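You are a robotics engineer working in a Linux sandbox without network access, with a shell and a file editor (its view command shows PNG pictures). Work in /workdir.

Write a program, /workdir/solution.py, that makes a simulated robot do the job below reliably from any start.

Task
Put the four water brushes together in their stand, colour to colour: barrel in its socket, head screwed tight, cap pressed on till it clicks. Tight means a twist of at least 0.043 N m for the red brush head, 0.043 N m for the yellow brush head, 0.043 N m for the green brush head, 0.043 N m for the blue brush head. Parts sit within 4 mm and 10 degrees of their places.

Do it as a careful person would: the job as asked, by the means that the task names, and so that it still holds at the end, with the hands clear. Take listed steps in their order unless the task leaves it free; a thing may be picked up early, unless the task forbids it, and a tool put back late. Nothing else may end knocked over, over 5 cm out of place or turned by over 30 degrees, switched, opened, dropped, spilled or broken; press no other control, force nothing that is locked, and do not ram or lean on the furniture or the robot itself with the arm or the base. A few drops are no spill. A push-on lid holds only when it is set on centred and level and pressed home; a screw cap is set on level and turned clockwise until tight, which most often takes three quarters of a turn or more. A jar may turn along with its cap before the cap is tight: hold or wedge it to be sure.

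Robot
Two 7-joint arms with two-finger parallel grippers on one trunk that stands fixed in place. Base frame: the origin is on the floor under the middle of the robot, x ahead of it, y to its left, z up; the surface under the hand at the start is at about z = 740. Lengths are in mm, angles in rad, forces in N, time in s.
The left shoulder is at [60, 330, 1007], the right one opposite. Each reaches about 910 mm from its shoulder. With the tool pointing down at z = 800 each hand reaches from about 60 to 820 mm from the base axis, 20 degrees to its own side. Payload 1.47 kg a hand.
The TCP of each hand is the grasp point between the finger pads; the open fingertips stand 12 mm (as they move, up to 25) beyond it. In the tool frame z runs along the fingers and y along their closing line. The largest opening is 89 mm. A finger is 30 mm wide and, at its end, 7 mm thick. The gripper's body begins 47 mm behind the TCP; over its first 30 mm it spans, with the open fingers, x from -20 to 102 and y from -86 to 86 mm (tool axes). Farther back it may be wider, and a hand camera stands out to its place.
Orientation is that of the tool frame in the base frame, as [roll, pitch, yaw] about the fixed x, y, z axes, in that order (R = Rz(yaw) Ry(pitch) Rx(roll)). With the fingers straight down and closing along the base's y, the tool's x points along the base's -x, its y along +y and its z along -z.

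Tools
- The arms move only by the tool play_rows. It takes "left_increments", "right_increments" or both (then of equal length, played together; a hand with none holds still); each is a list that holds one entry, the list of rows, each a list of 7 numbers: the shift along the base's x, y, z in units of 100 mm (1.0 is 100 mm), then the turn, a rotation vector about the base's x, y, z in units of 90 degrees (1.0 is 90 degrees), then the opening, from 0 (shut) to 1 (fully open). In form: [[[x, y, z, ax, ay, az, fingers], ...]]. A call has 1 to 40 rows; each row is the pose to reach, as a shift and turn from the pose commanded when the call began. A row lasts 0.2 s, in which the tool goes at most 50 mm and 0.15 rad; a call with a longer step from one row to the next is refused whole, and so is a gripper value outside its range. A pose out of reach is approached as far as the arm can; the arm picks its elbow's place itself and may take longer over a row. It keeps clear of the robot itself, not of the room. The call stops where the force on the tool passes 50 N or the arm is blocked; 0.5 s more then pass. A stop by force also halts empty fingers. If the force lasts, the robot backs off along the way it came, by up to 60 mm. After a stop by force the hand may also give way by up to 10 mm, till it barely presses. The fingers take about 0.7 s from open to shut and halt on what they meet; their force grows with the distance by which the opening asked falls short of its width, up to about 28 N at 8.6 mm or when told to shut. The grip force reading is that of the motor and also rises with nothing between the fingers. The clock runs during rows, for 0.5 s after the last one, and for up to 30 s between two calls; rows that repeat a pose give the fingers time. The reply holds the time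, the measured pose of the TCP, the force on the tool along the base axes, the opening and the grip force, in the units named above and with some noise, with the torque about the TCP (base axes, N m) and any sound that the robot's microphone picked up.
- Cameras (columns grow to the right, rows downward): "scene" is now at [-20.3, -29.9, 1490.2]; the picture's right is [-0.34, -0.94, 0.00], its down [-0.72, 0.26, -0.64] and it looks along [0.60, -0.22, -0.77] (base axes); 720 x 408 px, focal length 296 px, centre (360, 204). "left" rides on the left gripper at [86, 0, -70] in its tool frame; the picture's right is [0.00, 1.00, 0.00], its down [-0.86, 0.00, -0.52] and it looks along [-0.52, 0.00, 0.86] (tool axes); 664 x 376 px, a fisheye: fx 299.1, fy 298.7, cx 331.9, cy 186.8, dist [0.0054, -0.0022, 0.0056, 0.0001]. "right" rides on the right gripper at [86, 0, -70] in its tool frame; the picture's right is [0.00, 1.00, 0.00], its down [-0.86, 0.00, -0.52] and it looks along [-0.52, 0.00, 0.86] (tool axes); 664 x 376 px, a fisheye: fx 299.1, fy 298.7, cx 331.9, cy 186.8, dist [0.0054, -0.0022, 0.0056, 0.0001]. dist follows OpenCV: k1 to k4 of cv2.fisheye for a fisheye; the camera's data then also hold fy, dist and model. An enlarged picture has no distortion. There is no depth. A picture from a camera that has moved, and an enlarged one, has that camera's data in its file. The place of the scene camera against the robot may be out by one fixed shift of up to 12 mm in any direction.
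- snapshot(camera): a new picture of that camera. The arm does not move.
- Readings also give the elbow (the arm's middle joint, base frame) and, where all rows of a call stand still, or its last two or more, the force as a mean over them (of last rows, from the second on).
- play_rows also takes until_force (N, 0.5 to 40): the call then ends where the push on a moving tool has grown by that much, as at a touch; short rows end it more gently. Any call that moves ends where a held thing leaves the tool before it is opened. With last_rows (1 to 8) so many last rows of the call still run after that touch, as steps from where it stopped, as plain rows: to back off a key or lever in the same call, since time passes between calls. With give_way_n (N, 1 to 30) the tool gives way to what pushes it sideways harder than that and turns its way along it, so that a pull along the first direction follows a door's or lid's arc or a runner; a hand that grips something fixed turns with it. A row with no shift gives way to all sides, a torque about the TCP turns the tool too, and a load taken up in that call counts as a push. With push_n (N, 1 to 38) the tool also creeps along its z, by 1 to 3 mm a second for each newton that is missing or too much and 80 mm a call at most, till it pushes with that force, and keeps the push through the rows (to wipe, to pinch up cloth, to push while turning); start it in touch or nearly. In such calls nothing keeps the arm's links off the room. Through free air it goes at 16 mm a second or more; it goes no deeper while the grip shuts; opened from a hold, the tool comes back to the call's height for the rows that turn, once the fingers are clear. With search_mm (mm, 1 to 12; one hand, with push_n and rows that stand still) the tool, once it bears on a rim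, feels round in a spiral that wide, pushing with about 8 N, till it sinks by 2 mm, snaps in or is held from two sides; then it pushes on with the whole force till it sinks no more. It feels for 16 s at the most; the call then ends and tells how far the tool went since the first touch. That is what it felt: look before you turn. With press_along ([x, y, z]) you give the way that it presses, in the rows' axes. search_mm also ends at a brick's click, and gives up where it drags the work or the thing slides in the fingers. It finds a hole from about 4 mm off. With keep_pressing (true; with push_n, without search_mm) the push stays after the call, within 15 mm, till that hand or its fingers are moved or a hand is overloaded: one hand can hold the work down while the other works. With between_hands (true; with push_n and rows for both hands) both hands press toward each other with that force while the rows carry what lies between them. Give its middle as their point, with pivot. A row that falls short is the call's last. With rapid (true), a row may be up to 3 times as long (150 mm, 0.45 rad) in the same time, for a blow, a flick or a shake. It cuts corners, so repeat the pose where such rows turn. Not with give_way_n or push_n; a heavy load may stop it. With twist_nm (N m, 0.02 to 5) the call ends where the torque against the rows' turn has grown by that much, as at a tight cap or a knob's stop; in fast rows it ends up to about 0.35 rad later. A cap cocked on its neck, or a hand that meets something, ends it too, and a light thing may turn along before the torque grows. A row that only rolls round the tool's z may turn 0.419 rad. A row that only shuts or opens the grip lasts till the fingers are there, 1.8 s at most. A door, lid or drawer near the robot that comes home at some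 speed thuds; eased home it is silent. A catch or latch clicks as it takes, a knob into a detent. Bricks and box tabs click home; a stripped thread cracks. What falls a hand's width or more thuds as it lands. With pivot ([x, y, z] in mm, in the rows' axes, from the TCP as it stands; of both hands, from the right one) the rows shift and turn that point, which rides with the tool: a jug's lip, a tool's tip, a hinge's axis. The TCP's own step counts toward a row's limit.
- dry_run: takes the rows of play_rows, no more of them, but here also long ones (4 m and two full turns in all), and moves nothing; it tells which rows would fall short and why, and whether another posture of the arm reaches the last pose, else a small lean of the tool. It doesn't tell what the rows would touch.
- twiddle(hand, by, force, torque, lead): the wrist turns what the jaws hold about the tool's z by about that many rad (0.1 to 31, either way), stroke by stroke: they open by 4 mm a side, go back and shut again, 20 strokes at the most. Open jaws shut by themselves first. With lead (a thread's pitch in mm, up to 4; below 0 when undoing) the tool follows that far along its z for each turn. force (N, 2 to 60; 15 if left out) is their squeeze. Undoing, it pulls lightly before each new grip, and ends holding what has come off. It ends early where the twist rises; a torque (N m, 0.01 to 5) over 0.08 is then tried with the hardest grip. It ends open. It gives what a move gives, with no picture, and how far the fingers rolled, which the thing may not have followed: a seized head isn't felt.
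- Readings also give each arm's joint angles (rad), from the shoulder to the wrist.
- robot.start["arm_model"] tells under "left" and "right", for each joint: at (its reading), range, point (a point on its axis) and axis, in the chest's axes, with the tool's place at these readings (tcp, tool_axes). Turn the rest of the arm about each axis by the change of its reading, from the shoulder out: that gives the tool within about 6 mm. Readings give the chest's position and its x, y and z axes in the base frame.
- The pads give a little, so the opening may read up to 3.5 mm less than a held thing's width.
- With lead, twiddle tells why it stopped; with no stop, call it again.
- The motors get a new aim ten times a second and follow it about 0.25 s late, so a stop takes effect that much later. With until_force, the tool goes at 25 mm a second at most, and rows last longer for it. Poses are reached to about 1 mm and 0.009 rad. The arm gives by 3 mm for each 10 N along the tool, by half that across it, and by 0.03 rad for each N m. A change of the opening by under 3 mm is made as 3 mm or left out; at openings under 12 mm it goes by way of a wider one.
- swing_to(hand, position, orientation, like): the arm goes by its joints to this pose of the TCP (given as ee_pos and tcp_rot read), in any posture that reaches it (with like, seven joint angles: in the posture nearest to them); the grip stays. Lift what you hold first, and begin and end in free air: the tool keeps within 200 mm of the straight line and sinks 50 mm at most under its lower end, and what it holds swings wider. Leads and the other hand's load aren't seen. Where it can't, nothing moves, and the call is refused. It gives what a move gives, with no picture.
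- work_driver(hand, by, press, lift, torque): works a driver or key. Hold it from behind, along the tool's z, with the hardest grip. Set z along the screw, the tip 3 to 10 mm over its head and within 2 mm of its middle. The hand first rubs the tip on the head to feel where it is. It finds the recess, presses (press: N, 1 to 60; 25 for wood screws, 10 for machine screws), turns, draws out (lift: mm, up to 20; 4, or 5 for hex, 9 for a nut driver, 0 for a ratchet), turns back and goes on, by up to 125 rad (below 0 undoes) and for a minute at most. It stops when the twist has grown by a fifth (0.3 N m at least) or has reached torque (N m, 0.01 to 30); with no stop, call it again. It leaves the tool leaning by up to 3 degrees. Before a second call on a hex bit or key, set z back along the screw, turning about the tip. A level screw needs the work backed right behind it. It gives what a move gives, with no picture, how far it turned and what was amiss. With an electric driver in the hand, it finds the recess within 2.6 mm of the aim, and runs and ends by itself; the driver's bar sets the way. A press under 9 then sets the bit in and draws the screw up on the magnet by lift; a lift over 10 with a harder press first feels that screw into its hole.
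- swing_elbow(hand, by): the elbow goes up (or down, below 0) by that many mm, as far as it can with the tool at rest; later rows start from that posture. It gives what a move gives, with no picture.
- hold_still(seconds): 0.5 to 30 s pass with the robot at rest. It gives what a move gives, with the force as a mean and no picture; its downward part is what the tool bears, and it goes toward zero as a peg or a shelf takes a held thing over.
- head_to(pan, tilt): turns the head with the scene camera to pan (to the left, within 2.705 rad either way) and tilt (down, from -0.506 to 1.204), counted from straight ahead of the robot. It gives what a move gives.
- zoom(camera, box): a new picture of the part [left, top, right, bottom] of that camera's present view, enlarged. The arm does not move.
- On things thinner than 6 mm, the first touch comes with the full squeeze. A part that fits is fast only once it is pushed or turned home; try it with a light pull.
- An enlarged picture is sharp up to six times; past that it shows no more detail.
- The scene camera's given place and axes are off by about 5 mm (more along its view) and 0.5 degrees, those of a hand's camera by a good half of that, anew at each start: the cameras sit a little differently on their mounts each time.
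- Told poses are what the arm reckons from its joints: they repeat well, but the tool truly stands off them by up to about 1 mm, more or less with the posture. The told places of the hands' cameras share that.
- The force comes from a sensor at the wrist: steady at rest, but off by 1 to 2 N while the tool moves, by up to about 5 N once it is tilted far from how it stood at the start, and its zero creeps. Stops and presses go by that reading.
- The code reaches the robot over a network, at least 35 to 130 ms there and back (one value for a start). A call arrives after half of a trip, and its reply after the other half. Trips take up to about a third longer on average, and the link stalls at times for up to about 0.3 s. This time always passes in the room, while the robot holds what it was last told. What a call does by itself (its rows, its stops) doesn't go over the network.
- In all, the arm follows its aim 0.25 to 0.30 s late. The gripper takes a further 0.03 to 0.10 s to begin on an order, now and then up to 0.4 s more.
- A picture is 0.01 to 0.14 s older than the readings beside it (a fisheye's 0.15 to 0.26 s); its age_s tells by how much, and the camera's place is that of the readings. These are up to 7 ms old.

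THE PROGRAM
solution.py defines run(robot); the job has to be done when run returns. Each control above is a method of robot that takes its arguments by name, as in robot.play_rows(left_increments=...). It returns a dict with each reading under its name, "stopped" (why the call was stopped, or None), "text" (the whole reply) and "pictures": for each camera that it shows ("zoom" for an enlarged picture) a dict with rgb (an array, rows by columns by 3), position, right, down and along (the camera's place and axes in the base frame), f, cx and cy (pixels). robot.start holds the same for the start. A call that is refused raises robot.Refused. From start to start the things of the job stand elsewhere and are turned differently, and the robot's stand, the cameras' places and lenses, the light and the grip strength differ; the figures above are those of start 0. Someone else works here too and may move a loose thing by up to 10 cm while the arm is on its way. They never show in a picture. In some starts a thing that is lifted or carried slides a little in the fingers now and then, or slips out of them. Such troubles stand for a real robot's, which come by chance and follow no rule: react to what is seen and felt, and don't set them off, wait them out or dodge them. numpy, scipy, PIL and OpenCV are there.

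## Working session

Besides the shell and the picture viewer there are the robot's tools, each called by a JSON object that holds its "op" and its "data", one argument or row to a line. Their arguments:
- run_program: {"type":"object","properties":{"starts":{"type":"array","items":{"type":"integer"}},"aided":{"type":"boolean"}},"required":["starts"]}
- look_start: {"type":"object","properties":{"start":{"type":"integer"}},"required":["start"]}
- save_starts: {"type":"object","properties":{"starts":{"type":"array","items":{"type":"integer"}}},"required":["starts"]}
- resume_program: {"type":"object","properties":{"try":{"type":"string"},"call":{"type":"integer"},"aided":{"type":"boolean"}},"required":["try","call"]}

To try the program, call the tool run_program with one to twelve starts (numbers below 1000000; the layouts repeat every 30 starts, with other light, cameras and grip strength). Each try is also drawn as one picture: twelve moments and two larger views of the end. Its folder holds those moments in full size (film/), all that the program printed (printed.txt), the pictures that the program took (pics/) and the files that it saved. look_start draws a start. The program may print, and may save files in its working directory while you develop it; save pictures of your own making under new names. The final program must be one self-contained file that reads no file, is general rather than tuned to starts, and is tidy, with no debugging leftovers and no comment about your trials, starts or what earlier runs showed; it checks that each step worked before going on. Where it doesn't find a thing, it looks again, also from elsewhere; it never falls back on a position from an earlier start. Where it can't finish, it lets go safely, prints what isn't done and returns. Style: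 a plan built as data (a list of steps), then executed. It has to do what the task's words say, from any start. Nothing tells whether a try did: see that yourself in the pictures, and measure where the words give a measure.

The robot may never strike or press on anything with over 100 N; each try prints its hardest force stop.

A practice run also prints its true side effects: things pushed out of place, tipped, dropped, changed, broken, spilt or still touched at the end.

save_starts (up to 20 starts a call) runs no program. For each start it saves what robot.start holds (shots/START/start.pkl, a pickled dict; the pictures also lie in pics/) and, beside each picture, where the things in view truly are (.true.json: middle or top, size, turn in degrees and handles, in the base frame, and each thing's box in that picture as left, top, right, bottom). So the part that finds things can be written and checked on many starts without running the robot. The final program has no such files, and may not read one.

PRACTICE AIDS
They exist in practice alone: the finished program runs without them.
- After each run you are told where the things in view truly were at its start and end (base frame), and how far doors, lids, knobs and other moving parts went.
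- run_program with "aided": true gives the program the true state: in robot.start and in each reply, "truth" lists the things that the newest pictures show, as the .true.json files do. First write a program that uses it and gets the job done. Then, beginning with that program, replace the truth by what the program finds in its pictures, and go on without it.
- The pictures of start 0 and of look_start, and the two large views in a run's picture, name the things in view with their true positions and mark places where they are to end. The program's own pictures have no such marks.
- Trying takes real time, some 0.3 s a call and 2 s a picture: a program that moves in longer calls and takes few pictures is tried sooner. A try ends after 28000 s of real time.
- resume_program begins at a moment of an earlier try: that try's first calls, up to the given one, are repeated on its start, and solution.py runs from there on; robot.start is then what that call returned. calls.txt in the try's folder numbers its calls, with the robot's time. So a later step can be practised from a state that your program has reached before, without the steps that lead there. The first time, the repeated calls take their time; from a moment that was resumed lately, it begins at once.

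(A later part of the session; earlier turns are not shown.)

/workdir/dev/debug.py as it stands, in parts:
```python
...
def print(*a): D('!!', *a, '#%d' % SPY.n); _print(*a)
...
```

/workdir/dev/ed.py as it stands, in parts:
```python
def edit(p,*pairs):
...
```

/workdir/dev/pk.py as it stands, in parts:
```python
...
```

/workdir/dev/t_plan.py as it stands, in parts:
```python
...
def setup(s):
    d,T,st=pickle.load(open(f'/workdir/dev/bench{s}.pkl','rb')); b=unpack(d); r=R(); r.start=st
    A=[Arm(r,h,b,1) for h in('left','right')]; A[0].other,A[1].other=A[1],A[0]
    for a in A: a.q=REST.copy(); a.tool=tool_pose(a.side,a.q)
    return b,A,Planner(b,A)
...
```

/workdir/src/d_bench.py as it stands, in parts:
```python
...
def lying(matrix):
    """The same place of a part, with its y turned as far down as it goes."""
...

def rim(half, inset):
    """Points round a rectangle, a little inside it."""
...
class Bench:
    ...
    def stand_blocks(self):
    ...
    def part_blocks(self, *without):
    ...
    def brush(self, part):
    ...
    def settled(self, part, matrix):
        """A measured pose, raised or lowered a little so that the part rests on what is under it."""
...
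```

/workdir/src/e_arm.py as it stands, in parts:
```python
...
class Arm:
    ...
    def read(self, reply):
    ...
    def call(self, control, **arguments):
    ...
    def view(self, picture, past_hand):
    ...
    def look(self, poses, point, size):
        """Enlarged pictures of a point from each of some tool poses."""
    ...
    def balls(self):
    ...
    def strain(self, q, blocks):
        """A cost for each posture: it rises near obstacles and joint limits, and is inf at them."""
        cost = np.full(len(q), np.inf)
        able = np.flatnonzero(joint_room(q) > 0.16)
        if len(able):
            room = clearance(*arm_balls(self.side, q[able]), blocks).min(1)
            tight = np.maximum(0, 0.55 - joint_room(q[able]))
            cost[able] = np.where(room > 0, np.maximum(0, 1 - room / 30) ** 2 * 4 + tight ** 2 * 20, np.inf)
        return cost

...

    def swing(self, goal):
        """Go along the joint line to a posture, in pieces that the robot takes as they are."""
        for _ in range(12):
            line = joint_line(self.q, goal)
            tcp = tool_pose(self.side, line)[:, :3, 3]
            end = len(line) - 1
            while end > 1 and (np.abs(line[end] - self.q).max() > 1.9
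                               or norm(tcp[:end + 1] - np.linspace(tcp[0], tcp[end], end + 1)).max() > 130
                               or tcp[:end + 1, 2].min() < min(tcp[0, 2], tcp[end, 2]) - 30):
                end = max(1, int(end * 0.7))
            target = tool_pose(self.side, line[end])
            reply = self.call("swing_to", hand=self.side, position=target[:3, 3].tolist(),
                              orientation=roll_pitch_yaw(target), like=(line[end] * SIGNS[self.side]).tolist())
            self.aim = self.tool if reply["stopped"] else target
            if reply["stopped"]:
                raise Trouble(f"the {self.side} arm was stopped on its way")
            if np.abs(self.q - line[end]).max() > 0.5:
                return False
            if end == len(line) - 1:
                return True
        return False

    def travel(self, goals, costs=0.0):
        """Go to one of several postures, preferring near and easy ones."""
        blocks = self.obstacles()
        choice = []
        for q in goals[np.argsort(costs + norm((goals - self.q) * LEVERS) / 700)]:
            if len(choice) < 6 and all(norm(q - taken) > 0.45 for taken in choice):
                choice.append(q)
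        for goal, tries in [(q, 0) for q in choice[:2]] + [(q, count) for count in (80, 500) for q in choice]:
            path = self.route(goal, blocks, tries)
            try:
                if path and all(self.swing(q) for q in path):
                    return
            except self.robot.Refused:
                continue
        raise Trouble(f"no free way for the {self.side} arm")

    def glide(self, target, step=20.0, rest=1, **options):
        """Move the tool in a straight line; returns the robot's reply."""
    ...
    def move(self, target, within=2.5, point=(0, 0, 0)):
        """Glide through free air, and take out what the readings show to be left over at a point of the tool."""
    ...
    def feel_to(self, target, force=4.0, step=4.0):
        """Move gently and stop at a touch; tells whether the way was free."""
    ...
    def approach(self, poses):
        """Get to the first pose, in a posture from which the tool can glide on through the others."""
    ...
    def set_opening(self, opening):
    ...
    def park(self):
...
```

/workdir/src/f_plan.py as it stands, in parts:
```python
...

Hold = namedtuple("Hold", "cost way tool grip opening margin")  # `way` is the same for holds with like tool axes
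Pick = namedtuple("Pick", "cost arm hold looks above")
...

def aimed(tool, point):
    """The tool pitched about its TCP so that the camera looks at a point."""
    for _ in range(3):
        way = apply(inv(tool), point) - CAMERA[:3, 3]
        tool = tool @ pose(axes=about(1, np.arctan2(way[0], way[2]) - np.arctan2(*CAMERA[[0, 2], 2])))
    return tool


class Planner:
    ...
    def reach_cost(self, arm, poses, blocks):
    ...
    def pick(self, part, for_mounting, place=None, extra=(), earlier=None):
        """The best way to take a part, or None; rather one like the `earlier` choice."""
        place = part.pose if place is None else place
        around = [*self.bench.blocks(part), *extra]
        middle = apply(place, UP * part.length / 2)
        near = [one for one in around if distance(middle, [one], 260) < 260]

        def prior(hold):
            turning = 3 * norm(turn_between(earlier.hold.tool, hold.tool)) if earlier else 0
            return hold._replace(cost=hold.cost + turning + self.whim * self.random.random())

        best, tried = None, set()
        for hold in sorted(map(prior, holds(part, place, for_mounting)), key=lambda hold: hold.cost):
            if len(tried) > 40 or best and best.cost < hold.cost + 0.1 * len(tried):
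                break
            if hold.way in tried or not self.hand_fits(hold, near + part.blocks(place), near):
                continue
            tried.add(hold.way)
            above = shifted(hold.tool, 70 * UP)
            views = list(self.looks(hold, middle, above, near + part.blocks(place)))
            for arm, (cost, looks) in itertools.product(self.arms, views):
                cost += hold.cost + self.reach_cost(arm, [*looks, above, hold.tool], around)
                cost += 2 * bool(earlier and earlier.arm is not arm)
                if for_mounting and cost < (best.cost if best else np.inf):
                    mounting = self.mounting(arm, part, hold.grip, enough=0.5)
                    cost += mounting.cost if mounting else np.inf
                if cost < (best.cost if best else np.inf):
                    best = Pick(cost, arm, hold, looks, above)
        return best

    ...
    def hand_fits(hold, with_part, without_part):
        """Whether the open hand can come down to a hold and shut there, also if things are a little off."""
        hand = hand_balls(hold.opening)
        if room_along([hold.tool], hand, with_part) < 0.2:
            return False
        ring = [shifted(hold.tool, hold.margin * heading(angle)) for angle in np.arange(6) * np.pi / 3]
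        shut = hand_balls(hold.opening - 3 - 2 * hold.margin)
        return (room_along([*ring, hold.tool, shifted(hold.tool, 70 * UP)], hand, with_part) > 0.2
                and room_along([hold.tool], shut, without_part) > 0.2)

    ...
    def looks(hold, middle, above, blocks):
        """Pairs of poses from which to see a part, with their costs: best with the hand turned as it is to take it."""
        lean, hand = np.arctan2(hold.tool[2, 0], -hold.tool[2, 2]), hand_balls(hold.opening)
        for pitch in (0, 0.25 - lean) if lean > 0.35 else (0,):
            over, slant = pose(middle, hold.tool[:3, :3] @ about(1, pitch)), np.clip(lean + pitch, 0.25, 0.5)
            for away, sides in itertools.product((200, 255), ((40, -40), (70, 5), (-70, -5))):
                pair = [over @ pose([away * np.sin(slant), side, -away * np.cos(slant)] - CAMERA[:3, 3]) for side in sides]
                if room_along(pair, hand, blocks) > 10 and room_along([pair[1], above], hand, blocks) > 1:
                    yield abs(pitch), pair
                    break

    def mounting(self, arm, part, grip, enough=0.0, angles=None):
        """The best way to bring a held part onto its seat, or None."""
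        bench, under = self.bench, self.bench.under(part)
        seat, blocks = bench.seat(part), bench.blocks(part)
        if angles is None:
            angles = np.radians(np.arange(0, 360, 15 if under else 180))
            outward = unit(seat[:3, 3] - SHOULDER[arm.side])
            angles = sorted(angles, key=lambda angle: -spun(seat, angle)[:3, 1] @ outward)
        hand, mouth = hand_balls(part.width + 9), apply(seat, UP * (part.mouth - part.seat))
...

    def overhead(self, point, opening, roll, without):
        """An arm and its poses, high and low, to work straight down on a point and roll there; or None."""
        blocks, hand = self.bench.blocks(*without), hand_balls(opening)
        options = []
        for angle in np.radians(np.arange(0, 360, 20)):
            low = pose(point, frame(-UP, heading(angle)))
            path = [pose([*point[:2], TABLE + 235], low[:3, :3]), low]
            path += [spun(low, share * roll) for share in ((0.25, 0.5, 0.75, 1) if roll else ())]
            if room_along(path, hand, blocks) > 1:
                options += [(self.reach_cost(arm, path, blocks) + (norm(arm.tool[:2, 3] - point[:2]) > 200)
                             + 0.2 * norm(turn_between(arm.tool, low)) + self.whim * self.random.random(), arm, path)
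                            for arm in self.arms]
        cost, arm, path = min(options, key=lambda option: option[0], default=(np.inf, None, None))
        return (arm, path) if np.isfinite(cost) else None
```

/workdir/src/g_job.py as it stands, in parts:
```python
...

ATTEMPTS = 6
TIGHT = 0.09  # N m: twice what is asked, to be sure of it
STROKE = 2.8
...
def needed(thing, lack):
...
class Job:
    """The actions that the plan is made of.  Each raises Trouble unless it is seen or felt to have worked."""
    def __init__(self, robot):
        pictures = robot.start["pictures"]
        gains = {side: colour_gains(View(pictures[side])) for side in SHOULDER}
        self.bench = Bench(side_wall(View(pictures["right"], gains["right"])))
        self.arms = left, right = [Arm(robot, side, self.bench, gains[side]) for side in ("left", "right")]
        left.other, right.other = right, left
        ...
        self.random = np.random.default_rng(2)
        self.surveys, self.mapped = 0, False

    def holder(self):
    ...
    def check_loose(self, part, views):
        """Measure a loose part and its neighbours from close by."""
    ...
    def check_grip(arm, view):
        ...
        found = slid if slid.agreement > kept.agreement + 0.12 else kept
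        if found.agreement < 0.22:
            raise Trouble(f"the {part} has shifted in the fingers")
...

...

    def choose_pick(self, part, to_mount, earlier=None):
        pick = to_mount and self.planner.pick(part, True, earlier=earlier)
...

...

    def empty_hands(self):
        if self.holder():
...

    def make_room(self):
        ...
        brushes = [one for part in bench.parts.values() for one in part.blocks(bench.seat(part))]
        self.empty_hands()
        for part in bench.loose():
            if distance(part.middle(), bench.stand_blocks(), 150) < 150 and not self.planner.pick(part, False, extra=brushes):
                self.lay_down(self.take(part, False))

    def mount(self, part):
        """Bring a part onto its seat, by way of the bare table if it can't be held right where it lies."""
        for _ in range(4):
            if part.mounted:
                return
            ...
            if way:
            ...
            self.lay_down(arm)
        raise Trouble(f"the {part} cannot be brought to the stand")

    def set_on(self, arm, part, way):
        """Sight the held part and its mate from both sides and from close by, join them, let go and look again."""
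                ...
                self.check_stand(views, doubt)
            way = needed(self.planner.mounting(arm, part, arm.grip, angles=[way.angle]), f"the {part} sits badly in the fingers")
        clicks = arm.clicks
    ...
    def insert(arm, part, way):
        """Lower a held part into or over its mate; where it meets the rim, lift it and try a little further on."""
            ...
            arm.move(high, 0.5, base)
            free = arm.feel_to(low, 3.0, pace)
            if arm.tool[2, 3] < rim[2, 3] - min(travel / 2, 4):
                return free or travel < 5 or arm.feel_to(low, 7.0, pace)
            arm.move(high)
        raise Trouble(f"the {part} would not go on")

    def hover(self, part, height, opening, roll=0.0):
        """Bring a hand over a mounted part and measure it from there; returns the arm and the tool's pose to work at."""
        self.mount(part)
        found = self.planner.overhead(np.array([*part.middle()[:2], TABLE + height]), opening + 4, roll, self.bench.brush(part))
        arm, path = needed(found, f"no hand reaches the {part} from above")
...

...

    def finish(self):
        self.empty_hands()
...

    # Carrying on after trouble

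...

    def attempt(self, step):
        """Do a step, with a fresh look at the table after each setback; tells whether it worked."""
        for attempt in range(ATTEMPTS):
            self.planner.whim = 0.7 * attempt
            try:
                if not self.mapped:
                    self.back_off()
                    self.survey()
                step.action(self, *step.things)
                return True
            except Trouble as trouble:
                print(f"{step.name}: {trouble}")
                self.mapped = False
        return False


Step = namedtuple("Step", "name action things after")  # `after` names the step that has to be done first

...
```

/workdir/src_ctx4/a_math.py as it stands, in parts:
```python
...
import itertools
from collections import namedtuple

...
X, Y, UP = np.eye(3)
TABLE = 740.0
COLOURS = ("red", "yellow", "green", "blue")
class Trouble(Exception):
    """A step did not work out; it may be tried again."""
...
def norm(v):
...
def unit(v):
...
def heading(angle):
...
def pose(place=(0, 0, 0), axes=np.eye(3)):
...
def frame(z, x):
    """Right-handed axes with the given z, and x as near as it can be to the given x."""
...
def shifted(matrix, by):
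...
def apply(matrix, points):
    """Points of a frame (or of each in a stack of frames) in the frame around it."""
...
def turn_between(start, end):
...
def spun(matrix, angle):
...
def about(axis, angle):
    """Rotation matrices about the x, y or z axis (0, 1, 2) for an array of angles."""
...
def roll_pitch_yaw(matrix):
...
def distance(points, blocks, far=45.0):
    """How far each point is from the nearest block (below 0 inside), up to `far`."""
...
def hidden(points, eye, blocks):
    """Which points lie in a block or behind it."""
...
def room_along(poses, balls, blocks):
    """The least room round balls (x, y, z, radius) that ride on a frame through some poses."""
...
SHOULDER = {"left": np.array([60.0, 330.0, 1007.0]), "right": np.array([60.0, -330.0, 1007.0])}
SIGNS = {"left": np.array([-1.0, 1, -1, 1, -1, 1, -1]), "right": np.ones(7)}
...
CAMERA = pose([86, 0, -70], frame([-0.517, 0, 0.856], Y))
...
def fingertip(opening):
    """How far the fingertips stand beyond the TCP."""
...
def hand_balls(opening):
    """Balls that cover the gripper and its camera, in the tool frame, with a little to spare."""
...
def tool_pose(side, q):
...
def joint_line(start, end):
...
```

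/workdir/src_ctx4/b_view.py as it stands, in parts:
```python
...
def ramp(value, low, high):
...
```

View /workdir/pics/m1.png

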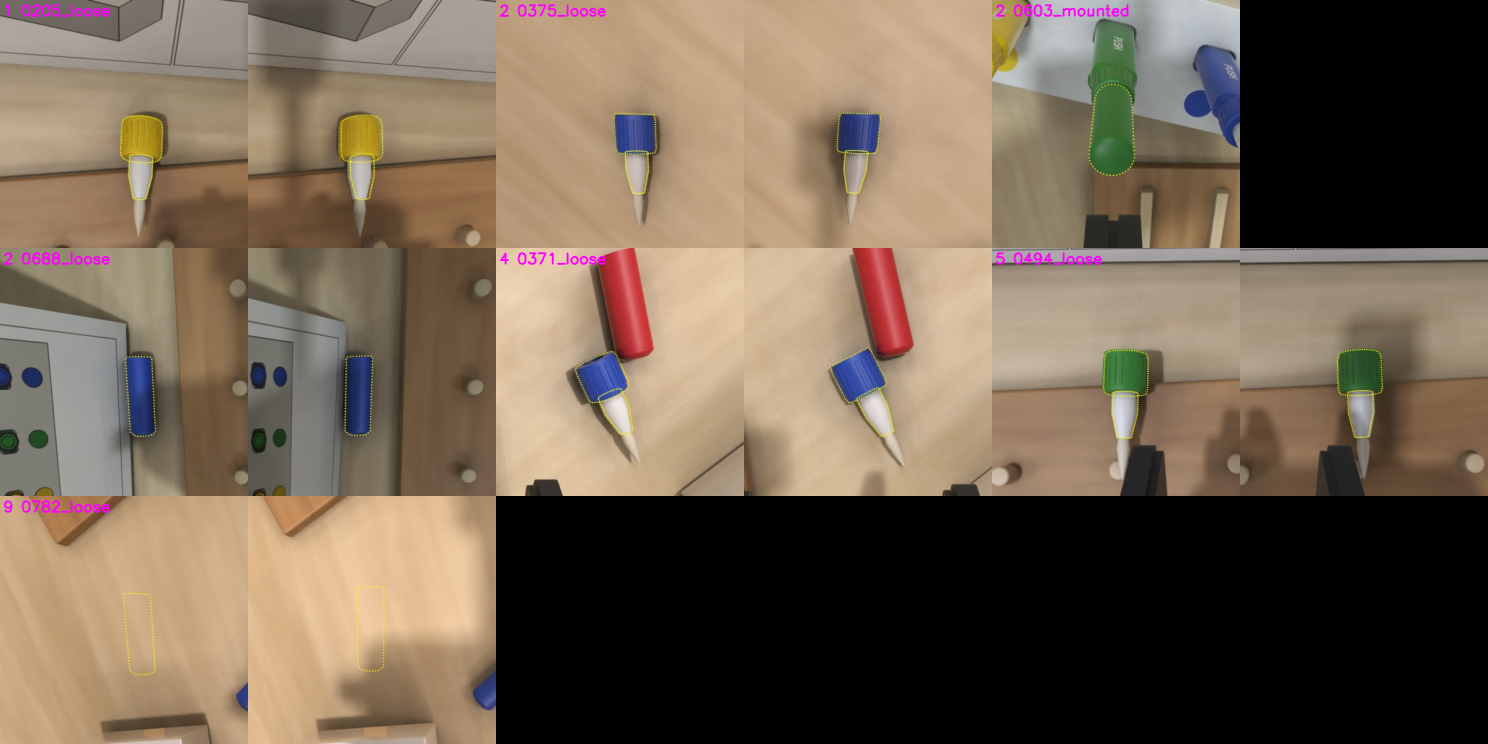

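```bash
cd /workdir && grep -B18 "^!!.*not to be seen" runs/032_start1/debug.txt | cut -c1-130; grep -B26 "^!!.*would not" runs/032_start9/debug.txt | cut -c1-130; grep -B4 "^!!.*shifted" runs/032_start9/debug.txt | cut -c1-130; python3 dev/pk.py 032:1:415-445 032:9:330-350,548
```

```text
set on the blue head #393 t 793.50
  pick blue head left (25, 0, 0, 0, 0) m4.5 cost 0.5  cpu 0.75
  loose blue head ag 0.93 moved [-0.7 -0.   0.3] err [ 0.5 -1.9  0.3] tilt 93/93
  pick blue head left (25, 0, 0, 0, 0) m4.5 cost 1.8  cpu 0.65
  stand ag 0.62 seen 0.80 moved [0.5 0.9 0.1] err [0.8 1.4]
  grip ag 0.23 0.32 base moved [ 0.  -0.   3.4] turn [0. 0. 0.] err [-0.6 -1.2  2.6] tilt 0/0
  mounted blue barrel ag 0.72 seen 0.61 moved [-2.  -6.1  1.5] z 748.61 err [-0.6 -1.7  1.1] tilt 0/0
  grip ag 0.22 0.23 base moved [ 0.   0.  -0.5] turn [-0.  0.  0.] err [-0.7 -1.   3. ] tilt 0/0
  mounted blue barrel ag 0.77 seen 0.53 moved [ 0.  -0.6  0.1] z 748.66 err [-0.6 -2.2  0.2] tilt 0/2
   feel stop [ 560.7 -107.9  864. ] [0.4 1.7 2.9]
   feel stop [ 565.1 -109.9  865.7] [-2.5  0.2  2.1]
   feel stop [ 563.9 -111.4  866.1] [-2.5  0.3  3.2]
   feel stop [ 564.8 -108.4  865.7] [-2.7  0.6  2.5]
   feel stop [ 564.  -112.6  866.2] [-2.2  0.7  3. ]
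   feel free [ 566.1 -106.7  860.6] [-2.6  0.2  3.4]
  insert left angle 165 cost 0.69 back/side/up [ 3.4 -0.8  5.1] F [-2.6  0.2  3.4] w 16.80
   #442 play_rows None thud 
  mounted blue head ag 0.00 seen 0.86 moved [0. 0. 0.] z 848.36 err [ 59.2 -97.3 126.9] tilt 0/103
!! set on the blue head: the blue head is not to be seen in its place #445
  loose green head ag 0.83 moved [0.4 0.3 1. ] err [ 0.2  1.9 -0.3] tilt 118/118
  pick green head right (38, 0, 0, 0, 0) m4.5 cost 3.2  cpu 0.24
  stand ag 0.73 seen 0.92 moved [-0.   0.1 -1.5] err [-1.7 -0.6]
  grip ag 0.36 0.16 base moved [-0.   0.   0.6] turn [ 0.  0. -0.] err [ 2.  -0.8 -0.2] tilt 0/1
  mounted green barrel ag 0.80 seen 0.58 moved [ 1.4 -0.6 -0.1] z 745.77 err [ 0.4 -0.4 -1.7] tilt 0/0
  grip ag 0.36 0.20 base moved [-0.   0.   0.1] turn [ 0.  0. -0.] err [ 2.5 -2.   0.2] tilt 0/1
  mounted green barrel ag 0.78 seen 0.52 moved [ 0.2 -0.2 -0.1] z 745.62 err [ 0.5 -0.6 -1.9] tilt 0/0
   feel stop [525.2  20.9 865. ] [0.9 0.4 0.5]
   feel stop [528.   24.7 865. ] [ 0.7 -0.3  0.5]
   feel stop [528.5  24.6 864.7] [ 1.  -0.3  0.5]
   feel stop [525.8  25.4 865. ] [ 0.9 -0.1  0.5]
   feel stop [530.1  23.3 863.6] [ 0.7 -0.2  0.2]
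   feel stop [524.5  25.7 865. ] [1.  0.  0.9]
   feel stop [525.7  23.  865.1] [0.7 0.2 1. ]
   feel stop [528.3  26.3 865. ] [0.9 0.2 0.7]
   feel stop [527.6  23.2 865.2] [0.7 0.  0.6]
   feel stop [526.9  27.1 864.9] [ 0.8 -0.1  0.6]
   feel stop [530.8  23.1 864.7] [0.7 0.2 0.2]
   feel stop [522.7  26.8 865. ] [ 0.5 -0.2  0.6]
   feel stop [529.7  22.7 864. ] [0.9 0.1 0.4]
   feel stop [530.   24.6 863.6] [ 0.6  0.2 -0.1]
   feel stop [524.1  24.5 865.3] [0.6 0.1 0.8]
   feel stop [525.7  27.  865. ] [0.7 0.1 0.6]
   feel stop [532.6  21.6 866.6] [0.5 0.2 0.2]
   feel stop [522.3  27.3 865.1] [ 0.7 -0.1  0.8]
  insert right angle 345 cost 0.53 back/side/up [ 5.8 -0.4  8. ] F [ 0.6  0.1 -0.4] w 16.70
!! set on the green head: the green head would not go on #425
  loose blue head ag 0.72 moved [-1.2 -0.7 -0.1] err [-1.6 -0.3  0.3] tilt 93/93
  pick blue head right (0, 1, 0, 0, 0) m4.5 cost 0.7 cpu 0.63
  stand ag 0.42 seen 0.68 moved [-3.2  0.2 -0.3] err [-3.6  1.8]
  grip ag 0.10 0.10 base moved [-0. -0.  0.] turn [-0. -0.  0.] err [-0.2 -0.9 -1.6] tilt 0/1
!! set on the blue head: the blue head has shifted in the fingers #548
```

View /workdir/pics/m1.png

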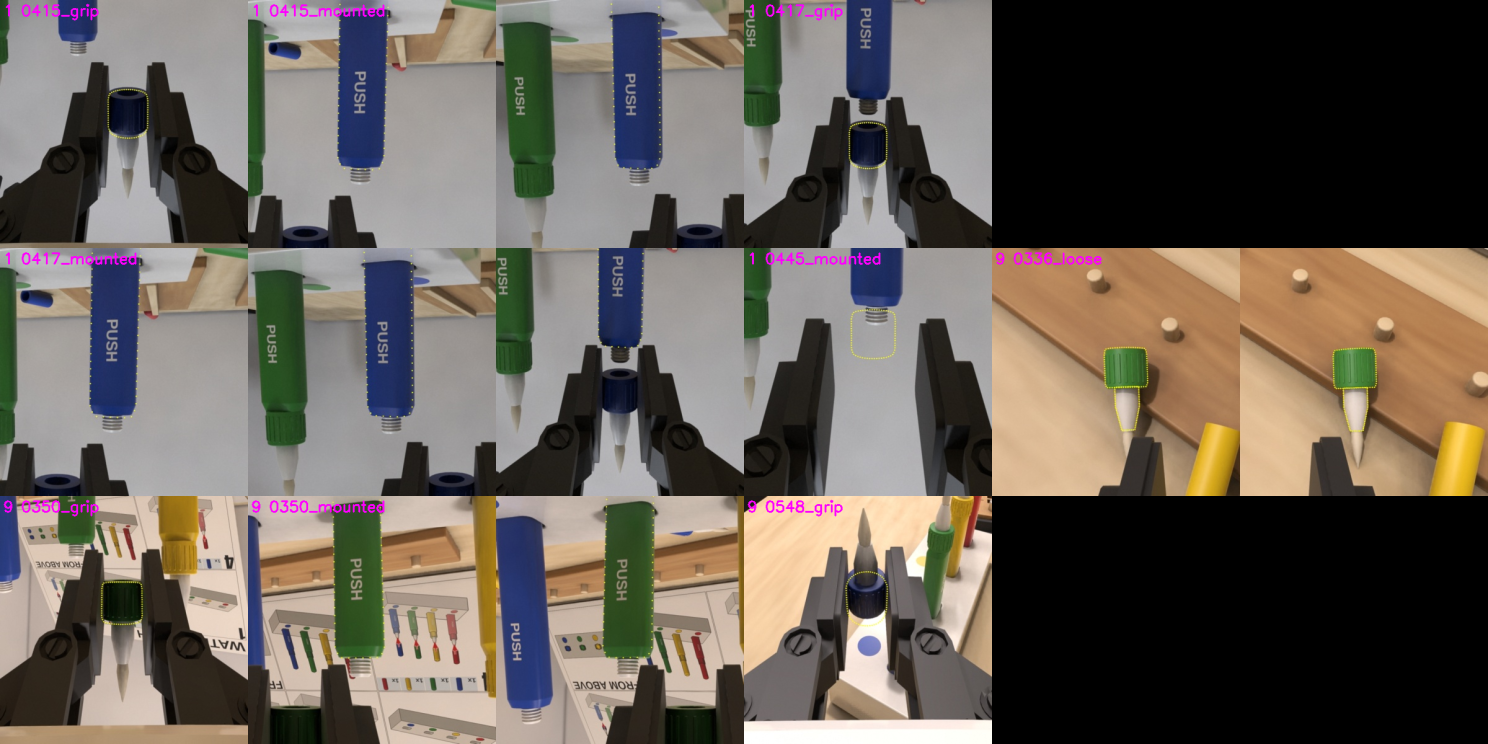

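```bash
cd /workdir && cat > dev/feels.py <<'EOF'
import sys,glob,re
for d in sorted(glob.glob(f'/workdir/runs/{sys.argv[1]}_start*'),key=lambda d:int(d.split('start')[1])):
    z=[];out=[]
    for l in open(d+'/debug.txt'):
        m=re.match(r'\s+feel (\w+) \[(.*?)\]',l)
        if m: z.append((m.group(1),float(m.group(2).split()[2])))
        if 'insert' in l and z: out.append(' '.join('%.1f%s'%(z[0][1]-v,'f'*(k=='free')) for k,v in z[1:])); z=[]
    print(d.split('/')[-1],' | '.join(out))
EOF
python3 dev/feels.py 032; grep -h "head.* (.*cost" runs/032_start*/debug.txt | awk '{print $5,$6,$7,$8,$10}' | sort | uniq -c | sort -rn | head -12; grep -h "grip ag" runs/032_start*/debug.txt | awk '{printf "%s/%s ", $3,$4}' | fold -w 200 | head -12
```

```text
032_start1 3.6f | 0.2 0.1 0.1 3.8f | 0.0 3.6f | -1.7 -2.1 -1.7 -2.2 3.4f | 3.1
032_start2 3.5f | 3.4 | 0.2 3.0 | 3.1f
032_start3 3.4f | 3.2 | 3.5f | 3.6f
032_start4 -0.2 3.3f | 3.5f | 3.4f | -0.1 3.4f
032_start5 3.4f | 0.0 0.0 0.0 3.3f | 0.0 -0.1 3.6f
032_start9 3.1f | 3.5f | 0.0 0.3 0.0 1.4 0.0 -0.1 0.0 -0.2 0.1 0.3 0.0 1.0 1.4 -0.3 0.0 -1.6 -0.1 | 3.4f | -0.2 -0.3 3.1f
     26 (45, 0, 0, 0, m4.5
     16 (38, 0, 0, 0, m4.5
      6 (45, 0, 14, 0, m4.5
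      6 (0, 0, 0, 0, m4.5
      3 (38, 0, -14, 0, m4.5
      3 (25, 1, 0, 0, m4.5
      2 (25, 1, -14, 0, m4.5
      2 (25, 0, 0, 0, m4.5
      2 (0, 1, 0, 0, m4.5
      2 (0, 0, 14, 0, m4.5
      1 (65, 0, 0, 0, m2
      1 (53, 0, 0, 0, m2
0.95/0.96 0.97/0.99 0.89/0.95 0.90/0.94 0.98/0.98 0.98/0.98 0.94/0.96 0.95/0.96 0.45/0.49 0.36/0.43 0.54/0.55 0.50/0.50 0.54/0.55 0.50/0.50 0.23/0.32 0.22/0.23 0.34/0.49 0.32/0.45 0.78/0.83 0.89/0.89 
0.64/0.64 0.64/0.64 0.79/0.85 0.83/0.89 0.40/0.44 0.39/0.37 0.47/0.67 0.86/0.90 0.25/0.41 0.62/0.68 0.95/0.98 0.95/0.99 0.95/0.96 0.97/0.97 0.41/0.42 0.26/0.43 0.48/0.47 0.57/0.58 0.51/0.51 0.52/0.52 
0.41/0.50 0.41/0.49 0.97/0.98 0.97/0.99 0.72/0.84 0.74/0.81 0.51/0.62 0.50/0.64 0.90/0.95 0.94/0.96 0.63/0.89 0.93/0.94 0.96/0.96 0.96/0.96 0.64/0.96 0.95/0.96 0.54/0.54 0.54/0.54 0.60/0.59 0.58/0.59 
0.31/0.39 0.29/0.39 0.32/0.20 0.32/0.20 0.74/0.71 0.74/0.75 0.79/0.81 0.84/0.85 0.67/0.73 0.58/0.70 0.44/0.46 0.57/0.54 0.95/0.98 0.94/0.97 0.89/0.94 0.91/0.95 0.89/0.98 0.89/0.98 0.80/0.86 0.91/0.99 
0.45/0.45 0.45/0.46 0.37/0.39 0.34/0.35 0.31/0.29 0.31/0.30 0.50/0.50 0.54/0.54 0.87/0.87 0.92/0.92 0.48/0.54 0.50/0.54 0.63/0.64 0.77/0.81 0.85/0.88 0.51/0.52 0.50/0.56 0.82/0.89 0.73/0.78 0.89/0.98 
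0.82/0.96 0.93/0.96 0.92/0.95 0.52/0.53 0.53/0.54 0.45/0.46 0.45/0.45 0.35/0.16 0.35/0.12 0.57/0.49 0.48/0.50 0.55/0.54 0.58/0.54 0.59/0.63 0.74/0.79 0.88/0.93 0.90/0.97 0.78/0.95 0.94/0.98 0.86/0.93 
0.90/0.93 0.05/0.44 0.29/0.49 0.41/0.45 0.29/0.37 0.36/0.52 0.33/0.53 0.36/0.16 0.36/0.20 0.49/0.49 0.50/0.50 0.10/0.10 0.27/0.27 0.32/0.33 0.64/0.67 0.66/0.67 0.79/0.82 0.72/0.74 0.81/0.82 0.87/0.89 
0.32/0.46 0.44/0.46 
```

```bash
cd /workdir && cat > /tmp/e2.py <<'EOF'
import sys; sys.path.insert(0,'/workdir/dev')
from ed import edit
edit('src/e_arm.py',
'''            cost[able] = np.where(room > 0, np.maximum(0, 1 - room / 30) ** 2 * 4 + tight ** 2 * 20, np.inf)
''','''            bent_back = ramp(q[able, 5], 0.4, 0)
            cost[able] = np.where(room > 0, np.maximum(0, 1 - room / 30) ** 2 * 4 + tight ** 2 * 20 + bent_back, np.inf)
''',
('    def swing(self, goal):','    def travel('),
'''    def swing(self, goal):
        """Go along the joint line to a posture, in pieces that the robot takes as they are; tells if it got there."""
        longest = np.inf
        for _ in range(40):
            line = joint_line(self.q, goal)
            tcp = tool_pose(self.side, line)[:, :3, 3]
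            end = min(len(line) - 1, longest)
            while end > 1 and (np.abs(line[end] - self.q).max() > 1.9
                               or norm(tcp[:end + 1] - np.linspace(tcp[0], tcp[end], end + 1)).max() > 130
                               or tcp[:end + 1, 2].min() < min(tcp[0, 2], tcp[end, 2]) - 30):
                end = max(1, int(end * 0.7))
            target = tool_pose(self.side, line[end])
            try:
                reply = self.call("swing_to", hand=self.side, position=target[:3, 3].tolist(),
                                  orientation=roll_pitch_yaw(target), like=(line[end] * SIGNS[self.side]).tolist())
            except self.robot.Refused:
                longest = end // 2
                if longest < 3:
                    return False
                continue
            self.aim = self.tool if reply["stopped"] else target
            if reply["stopped"]:
                raise Trouble(f"the {self.side} arm was stopped on its way")
            if np.abs(self.q - line[end]).max() > 0.5:
                return False
            if end == len(line) - 1:
                return True
        return False

''',
'''            try:
                if path and all(self.swing(q) for q in path):
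                    return
            except self.robot.Refused:
                continue
''','''            if path and all(self.swing(q) for q in path):
                return
''')
edit('src/f_plan.py',
('Hold = namedtuple','def aimed('),
'''Hold = namedtuple("Hold", "cost way tool grip across margin")  # `way` is the same for holds with like tool axes
Pick = namedtuple("Pick", "cost arm hold looks above for_mounting")
Mounting = namedtuple("Mounting", "cost angle entry looks above tool away back side")
PAD_CORNER = 3.4  # radius
MARGINS = {4.5: 0, 2: 1.5, 0.7: 4}  # room on each side of a part in the open fingers, and its cost


def opening_for(hold):
    return hold.across + 3 + 2 * hold.margin


def pad_hold(width, lean, along, depth):
    """The tool's pose in a part's frame with a corner of the pads just past its axis; the stretch that they cover."""
    sine, cosine, past = np.sin(np.radians(lean)), np.cos(np.radians(lean)), depth - PAD_CORNER
    axes = frame(Y * cosine - UP * sine, -Y * sine - UP * cosine)
    tool = pose(along * UP + past * Y - axes @ [PAD_CORNER - 15, 0, fingertip(width) - PAD_CORNER], axes)
    low = along - min((PAD_CORNER + past * cosine) / (sine + 1e-6), PAD_CORNER + (30 - 2 * PAD_CORNER) * cosine)
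    return tool, low, along + (PAD_CORNER + past * sine) / cosine


def side_holds(part, place, for_mounting):
    """Ways to take a part by its sides.  Those for mounting leave its base free and in the camera's view."""
    round_part = part.kind != "barrel"
    rolls = range(-180, 180, 30) if abs(place[2, 2]) > 0.8 else [0, 14, -14] if round_part else [0]
    if for_mounting:
        ends, skews, leans, alongs = [np.eye(4)], [0], part.leans, part.handle
    else:
        ends, leans = [np.eye(4), pose(UP * part.length, about(1, np.pi))], (25, 0, 45)
        skews = [0, 25, -25, 45, -45] if round_part else [0, 12, -12]
        alongs = part.length * np.array([0.6, 0.8, 0.35, 1.0, 0.15]) + 2
    for (i, lean), (j, along), depth in itertools.product(enumerate(leans), enumerate(alongs), (6, 4.5, 3)):
        hold, *stretch = pad_hold(part.width, lean, along, depth)
        low, high = np.clip(stretch, 2, part.length - 2)
        if high - low < 6:
            continue
        for (k, end), roll, skew in itertools.product(enumerate(ends), rolls, skews):
            slant, middle = np.radians(skew), UP * (low + high) / 2
            tool = spun(place, np.radians(roll)) @ end @ pose(middle, about(1, slant)) @ pose(-middle) @ hold
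            across = part.width / np.cos(slant) + 26 * abs(np.tan(slant))
            cost = 0.3 * (i + j + k) + 0.3 * (6 - depth) ** 2 + 4 * abs(tool[2, 1]) + abs(skew) / 9
            for margin, risk in MARGINS.items():
                yield Hold(cost + risk, (lean, k, roll, skew, j * for_mounting), tool, inv(end @ hold), across, margin)


def end_holds(part, place):
    """Ways to take a short part end to end, for when something stands along its side."""
    for lean, skew, depth in itertools.product((25, 45, 0), (90, -90), (6, 4.5)):
        hold = pose(UP * part.length / 2, about(1, np.radians(skew))) @ pad_hold(part.length, lean, 1, depth)[0]
        tool = place @ hold
        for margin, risk in MARGINS.items():
            yield Hold(2.5 + 0.4 * (6 - depth) + 4 * abs(tool[2, 1]) + risk, (lean, skew), tool, inv(hold), part.length, margin)


def holds(part, place, for_mounting):
    found = list(side_holds(part, lying(place), for_mounting))
    if part.kind == "cap" and not for_mounting:
        found += end_holds(part, lying(place))
    return [hold for hold in found if hold.tool[2, 2] < -0.4]


''',
'best = Pick(cost, arm, hold, looks, above)','best = Pick(cost, arm, hold, looks, above, for_mounting)',
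'''        hand = hand_balls(hold.opening)
''','''        hand = hand_balls(opening_for(hold))
''',
'hand_balls(hold.opening - 3 - 2 * hold.margin)','hand_balls(hold.across)',
'''-hold.tool[2, 2]), hand_balls(hold.opening)''','''-hold.tool[2, 2]), hand_balls(opening_for(hold))''',
('    def mounting(self','    def overhead('),
'''    def way_to_seat(self, part, grip, angle, spare):
        """The poses that bring a held part onto its seat, turned by an angle; None if the hand has no room to spare."""
        bench, under = self.bench, self.bench.under(part)
        seat, blocks = spun(bench.seat(part), angle), bench.blocks(part)
        back, side, mouth = -seat[:3, 1], seat[:3, 0], apply(seat, UP * (part.mouth - part.seat))
        tool = shifted(seat, UP * (part.rest - part.seat)) @ inv(grip)
        above, away = shifted(tool, UP * (part.mouth - part.rest + 8)), shifted(tool, 38 * back + 8 * UP)
        sighting = shifted(above, 30 * back + 4 * UP if under else 60 * back + 35 * UP)
        looks = [shifted(sighting, 26 * side), shifted(sighting, -26 * side)]
        entry = aimed(shifted(above, 60 * back + 85 * UP), mouth - 25 * UP * bool(under))
        shut, opened = hand_balls(part.width), hand_balls(part.width + 9)
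        if (room_along([above, tool], shut, blocks) < spare - 2 or room_along([tool, away, entry], opened, blocks) < spare - 2
                or room_along([entry, *looks, above], np.concatenate([shut, part.balls(grip)]), blocks) < spare):
            return None
        cost = max(0, 1 - room_along([entry, *looks, above, tool], opened[opened[:, 3] > 10], blocks) / 20) * 3
        if under:
            mate = mouth + np.array([across * side - down * UP for across in (-12, 0, 12) for down in (5, 20, 40)])
            screens = bench.part_blocks(*bench.brush(part))
            cost += 4 * sum(hidden(mate, (view @ CAMERA)[:3, 3], screens).mean() for view in (*looks, above))
        return Mounting(cost, angle, entry, looks, above, tool, away, back, side)

    def mounting(self, arm, part, grip, enough=0.0):
        """The best way for an arm to bring a held part onto its seat, or None."""
        seat, blocks = self.bench.seat(part), self.bench.blocks(part)
        angles = np.radians(np.arange(0, 360, 15 if self.bench.under(part) else 180))
        outward, best = unit(seat[:3, 3] - SHOULDER[arm.side]), None
        for angle in sorted(angles, key=lambda angle: -spun(seat, angle)[:3, 1] @ outward):
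            way = self.way_to_seat(part, grip, angle, 2.5)
            if way:
                cost = way.cost + self.whim * self.random.random()
                cost += self.reach_cost(arm, [way.entry, *way.looks, way.above, way.tool, way.away], blocks)
                if cost < (best.cost if best else np.inf):
                    best = way._replace(cost=cost)
            if best and best.cost <= enough:
                break
        return best

    def resting_places(self, arm, part):
        """Poses on bare table at which the arm can lay its load down, near ones first, with their costs."""
        bench, hand = self.bench, hand_balls(arm.width + 12)
        blocks = bench.blocks(part)
        spots = bench.bare[distance(bench.bare + 8 * UP, [one for one in blocks if one is not bench.table], 99) > 55]
        costs = norm(spots - [430, -60, TABLE]) + self.random.uniform(0, 100 * self.whim + 1e-3, len(spots))
        costs += 4 * (130 - distance(spots, bench.stand_blocks(), 130))
        while np.any(np.isfinite(costs)):
            spot, options = spots[np.argmin(costs)], []
            costs[norm(spots - spot) < 70] = np.inf
            for angle in np.radians(np.arange(0, 360, 45)):
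                place = lying(pose(spot + UP * part.width / 2, frame(heading(angle), UP))) @ pose(-UP * part.length / 2)
                place = bench.settled(part, place)
                path = [shifted(place @ inv(arm.grip), UP * height) for height in (80, 3)]
                if room_along(path, hand, blocks) > 0:
                    options.append((self.reach_cost(arm, path, blocks), place))
            options.sort(key=lambda option: option[0] + option[1][0, 2])  # best with its top toward the robot
            yield from (option for option in options[:2] if option[0] < 4)

    def resting_place(self, arm, part):
        """A place to lay the load down, if possible one from which it is easy to mount; None if there is none."""
        options = []
        for cost, place in itertools.islice(self.resting_places(arm, part), 8):
            pick = self.pick(part, True, place)
            options.append((cost + (pick.cost if pick else 20), place))
            if min(cost for cost, _ in options) < 2 + len(options) / 2:
                break
        return min(options, key=lambda option: option[0], default=(0, None))[1]

''')
edit('src/g_job.py',
'ATTEMPTS = 6\n','ROUNDS, ATTEMPTS = 3, 3\n',
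'        if found.agreement < 0.22:','        if found.agreement < 0.2:',
('    def choose_pick(','    def empty_hands('),
'''    def choose_pick(self, part, detour, earlier=None):
        """A pick for mounting, unless another one and the detour by the bare table cost less."""
        direct = self.planner.pick(part, True, earlier=earlier) if detour else None
        if direct and direct.cost < detour:
            return direct
        plain = self.planner.pick(part, False, earlier=earlier)
        if direct and not (plain and plain.cost + detour < direct.cost):
            return direct
        return needed(plain, f"there is no room to take the {part}")

    def take(self, part, detour=0.0):
        """Look closely at a loose part and pick it up."""
        needed(part.pose, f"the {part} was not found")
        pick = self.choose_pick(part, detour)
        for _ in range(3):
            arm = pick.arm
            arm.other.park()
            arm.set_opening(opening_for(pick.hold))
            arm.approach([*pick.looks, pick.above, pick.hold.tool])
            self.check_loose(part, arm.look(pick.looks, part.middle(), part.length + 80))
            earlier, pick = pick, self.choose_pick(part, detour, pick)
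            if pick.arm is arm and norm(turn_between(earlier.hold.tool, pick.hold.tool)) < 0.5:
                break
        arm, hold = pick.arm, pick.hold
        arm.other.park()
        arm.set_opening(opening_for(hold))
        arm.approach([pick.above, hold.tool])
        arm.move(shifted(hold.tool, 28 * UP), 0.6)
        if not arm.feel_to(hold.tool) and arm.tool[2, 3] > hold.tool[2, 3] + 1.5:
            raise Trouble(f"the fingers met something above the {part}")
        height = arm.tool[2, 3] - hold.tool[2, 3]
        arm.set_opening(0)
        if not part.width - 4.5 < arm.width < hold.across + 2.5:
            arm.set_opening(opening_for(hold))
            raise Trouble(f"the fingers missed the {part}")
        arm.load, arm.grip, part.pose = part, pose(-height * hold.tool[2, :3]) @ hold.grip, None
        arm.glide(shifted(arm.aim, 70 * UP), 8)
        return pick

    def lay_down(self, arm):
        part = arm.load
        place = needed(self.planner.resting_place(arm, part), "there is no bare table in reach")
        tool = place @ inv(arm.grip)
        arm.other.park()
        arm.approach([shifted(tool, 80 * UP), tool])
        arm.feel_to(shifted(tool, 6 * UP))
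        if arm.tool[2, 3] > tool[2, 3] + 12:
            raise Trouble("the table is not bare there")
        arm.feel_to(shifted(tool, -0.5 * UP), 2.5, 1.0)
        arm.load, part.pose = None, place
        arm.set_opening(arm.width + 12)
        arm.move(shifted(tool, 80 * UP))

''',
'self.lay_down(self.take(part, False))','self.lay_down(self.take(part).arm)',
('        for _ in range(4):\n            if part.mounted','        raise Trouble(f"the {part} cannot be brought'),
'''        self.empty_hands()
        for detour in 3.5, 8, 99:
            pick = self.take(part, detour)
            way = pick.for_mounting and self.planner.mounting(pick.arm, part, pick.arm.grip)
            if way:
                return self.set_on(pick.arm, part, way)
            self.lay_down(pick.arm)
''',
'''needed(self.planner.mounting(arm, part, arm.grip, angles=[way.angle]), f''','''needed(self.planner.way_to_seat(part, arm.grip, way.angle, 0), f''',
('            free = arm.feel_to(low, 3.0, pace)','            arm.move(high)\n        raise'),
'''            if not arm.feel_to(low, 3.0, pace) and 0.6 < rim[2, 3] - arm.tool[2, 3] < travel - 0.8:
                arm.feel_to(shifted(low, -4 * UP * (travel < 5)), 6.0, pace)
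            if rim[2, 3] - arm.tool[2, 3] > travel * 0.7:
                return
''',
'''        self.mount(part)
        found = self.planner.overhead''','''        self.empty_hands()
        found = self.planner.overhead''',
('    def finish(self):','    # Carrying on'),
'''    def draw_back(self):
        self.empty_hands()
        for arm in self.arms:
            arm.park()

''',
('    def attempt(self, step):','            try:\n                if not self.mapped'),
'''    def attempt(self, step):
        """Do a step if it is due, with a fresh look at the table after each setback."""
        for attempt in range(ATTEMPTS):
            self.planner.whim = 0.7 * self.setbacks[step.name]
''',
'''                step.action(self, *step.things)
                return True
''','''                if not step.part:
                    step.action(self)
                elif reached(step.needs) and not reached(step.gives):
                    step.action(self, step.part)
                return
''',
'''                self.mapped = False
        return False
''','''                self.setbacks[step.name] += 1
                self.mapped = False
''',
'for attempt in range(ATTEMPTS)','for _ in range(ATTEMPTS)',
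'''        self.surveys, self.mapped = 0, False
''','''        self.surveys, self.mapped, self.setbacks = 0, False, Counter()
''')
s=open('/workdir/src/g_job.py').read()
s=s[:s.index('Step = namedtuple')]+'''Step = namedtuple("Step", "name action part needs gives", defaults=[None] * 3)  # the last two are (part, state)


def reached(goal):
    return goal is None or getattr(*goal)


def make_plan(parts):
    plan = [Step("make room round the stand", Job.make_room)]
    for colour in COLOURS:
        barrel = parts[colour, "barrel"]
        plan += [Step(f"stand the {barrel}", Job.mount, barrel, None, (barrel, "mounted"))]
    for colour in COLOURS:
        barrel, head = parts[colour, "barrel"], parts[colour, "head"]
        plan += [Step(f"set on the {head}", Job.mount, head, (barrel, "mounted"), (head, "mounted")),
                 Step(f"screw the {head} tight", Job.screw, head, (head, "mounted"), (head, "fast"))]
    for colour in COLOURS:
        head, cap = parts[colour, "head"], parts[colour, "cap"]
        plan += [Step(f"set on the {cap}", Job.mount, cap, (head, "fast"), (cap, "mounted")),
                 Step(f"press the {cap} home", Job.press, cap, (cap, "mounted"), (cap, "fast"))]
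    return plan + [Step("draw the hands back", Job.draw_back)]


def run(robot):
    job = Job(robot)
    plan = make_plan(job.bench.parts)
    for _ in range(ROUNDS):
        for step in plan:
            job.attempt(step)
        left = [step.name for step in plan if not reached(step.gives)]
        if not left:
            break
    print("Not done: " + "; ".join(left) if left else "All four brushes are assembled.")
'''
open('/workdir/src/g_job.py','w').write(s)
edit('src/a_math.py','from collections import namedtuple','from collections import Counter, namedtuple')
EOF
python3 /tmp/e2.py; cat dev/t_plan.py
```

```text
from t_map import *
class R: 
    Refused=Exception
def setup(s):
    d,T,st=pickle.load(open(f'/workdir/dev/bench{s}.pkl','rb')); b=unpack(d); r=R(); r.start=st
    A=[Arm(r,h,b,1) for h in('left','right')]; A[0].other,A[1].other=A[1],A[0]
    for a in A: a.q=REST.copy(); a.tool=tool_pose(a.side,a.q)
    return b,A,Planner(b,A)
def desc(p): return f'{p.arm.side[0]}{p.hold.way[:4]}m{p.hold.margin}c{p.cost:.1f}'.replace(' ','')
def sim(s,flip=False):
    b,A,P=setup(s); out=[]; t0=time.time()
    if flip:
        for p in b.loose():
            if p.kind=='cap': p.pose=p.reversed(p.pose)
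    def stage(p,why):
        k=P.pick(p,False)
        if not k: out.append(f'{p}: NO HOLD'); return False
        pl=P.resting_place(k.arm,p,k.hold.grip,p.width+12)
        out.append(f'{p}: {why} {desc(k)}'+('' if pl is not None else ' NO PLACE'))
        if pl is None: return False
        p.pose=pl; return True
    br=[o for p in b.parts.values() for o in p.blocks(b.seat(p))]
    for p in b.loose():
        if distance(p.middle(),b.stand_blocks(),150)<150 and not P.pick(p,False,extra=br): stage(p,'room')
    for p in b.parts.values():
        if p.pose is not None:
            k=P.pick(p,True)
            if not k and stage(p,'stage'):
                k=P.pick(p,True)
                if not k: out.append(f'{p}: NO MOUNT')
            if k and k.cost>5: out.append(f'{p} {desc(k)}')
        p.pose=b.seat(p); p.mounted=True
        if p.kind!='barrel':
            br=[o for o in b.parts.values() if o.colour==p.colour]
            o=P.overhead(np.r_[p.middle()[:2],TABLE+(134 if p.kind=='head' else 187)],34 if p.kind=='head' else 4,2.8*(p.kind=='head'),br)
            if not o: out.append(f'{p}: NO OVERHEAD')
    print(s,'t%.0f'%(time.time()-t0),' | '.join(out),flush=True)
if __name__=='__main__':
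    from multiprocessing import Pool
    Pool(2).map(sim,[int(a) for a in sys.argv[1:]],1)
```

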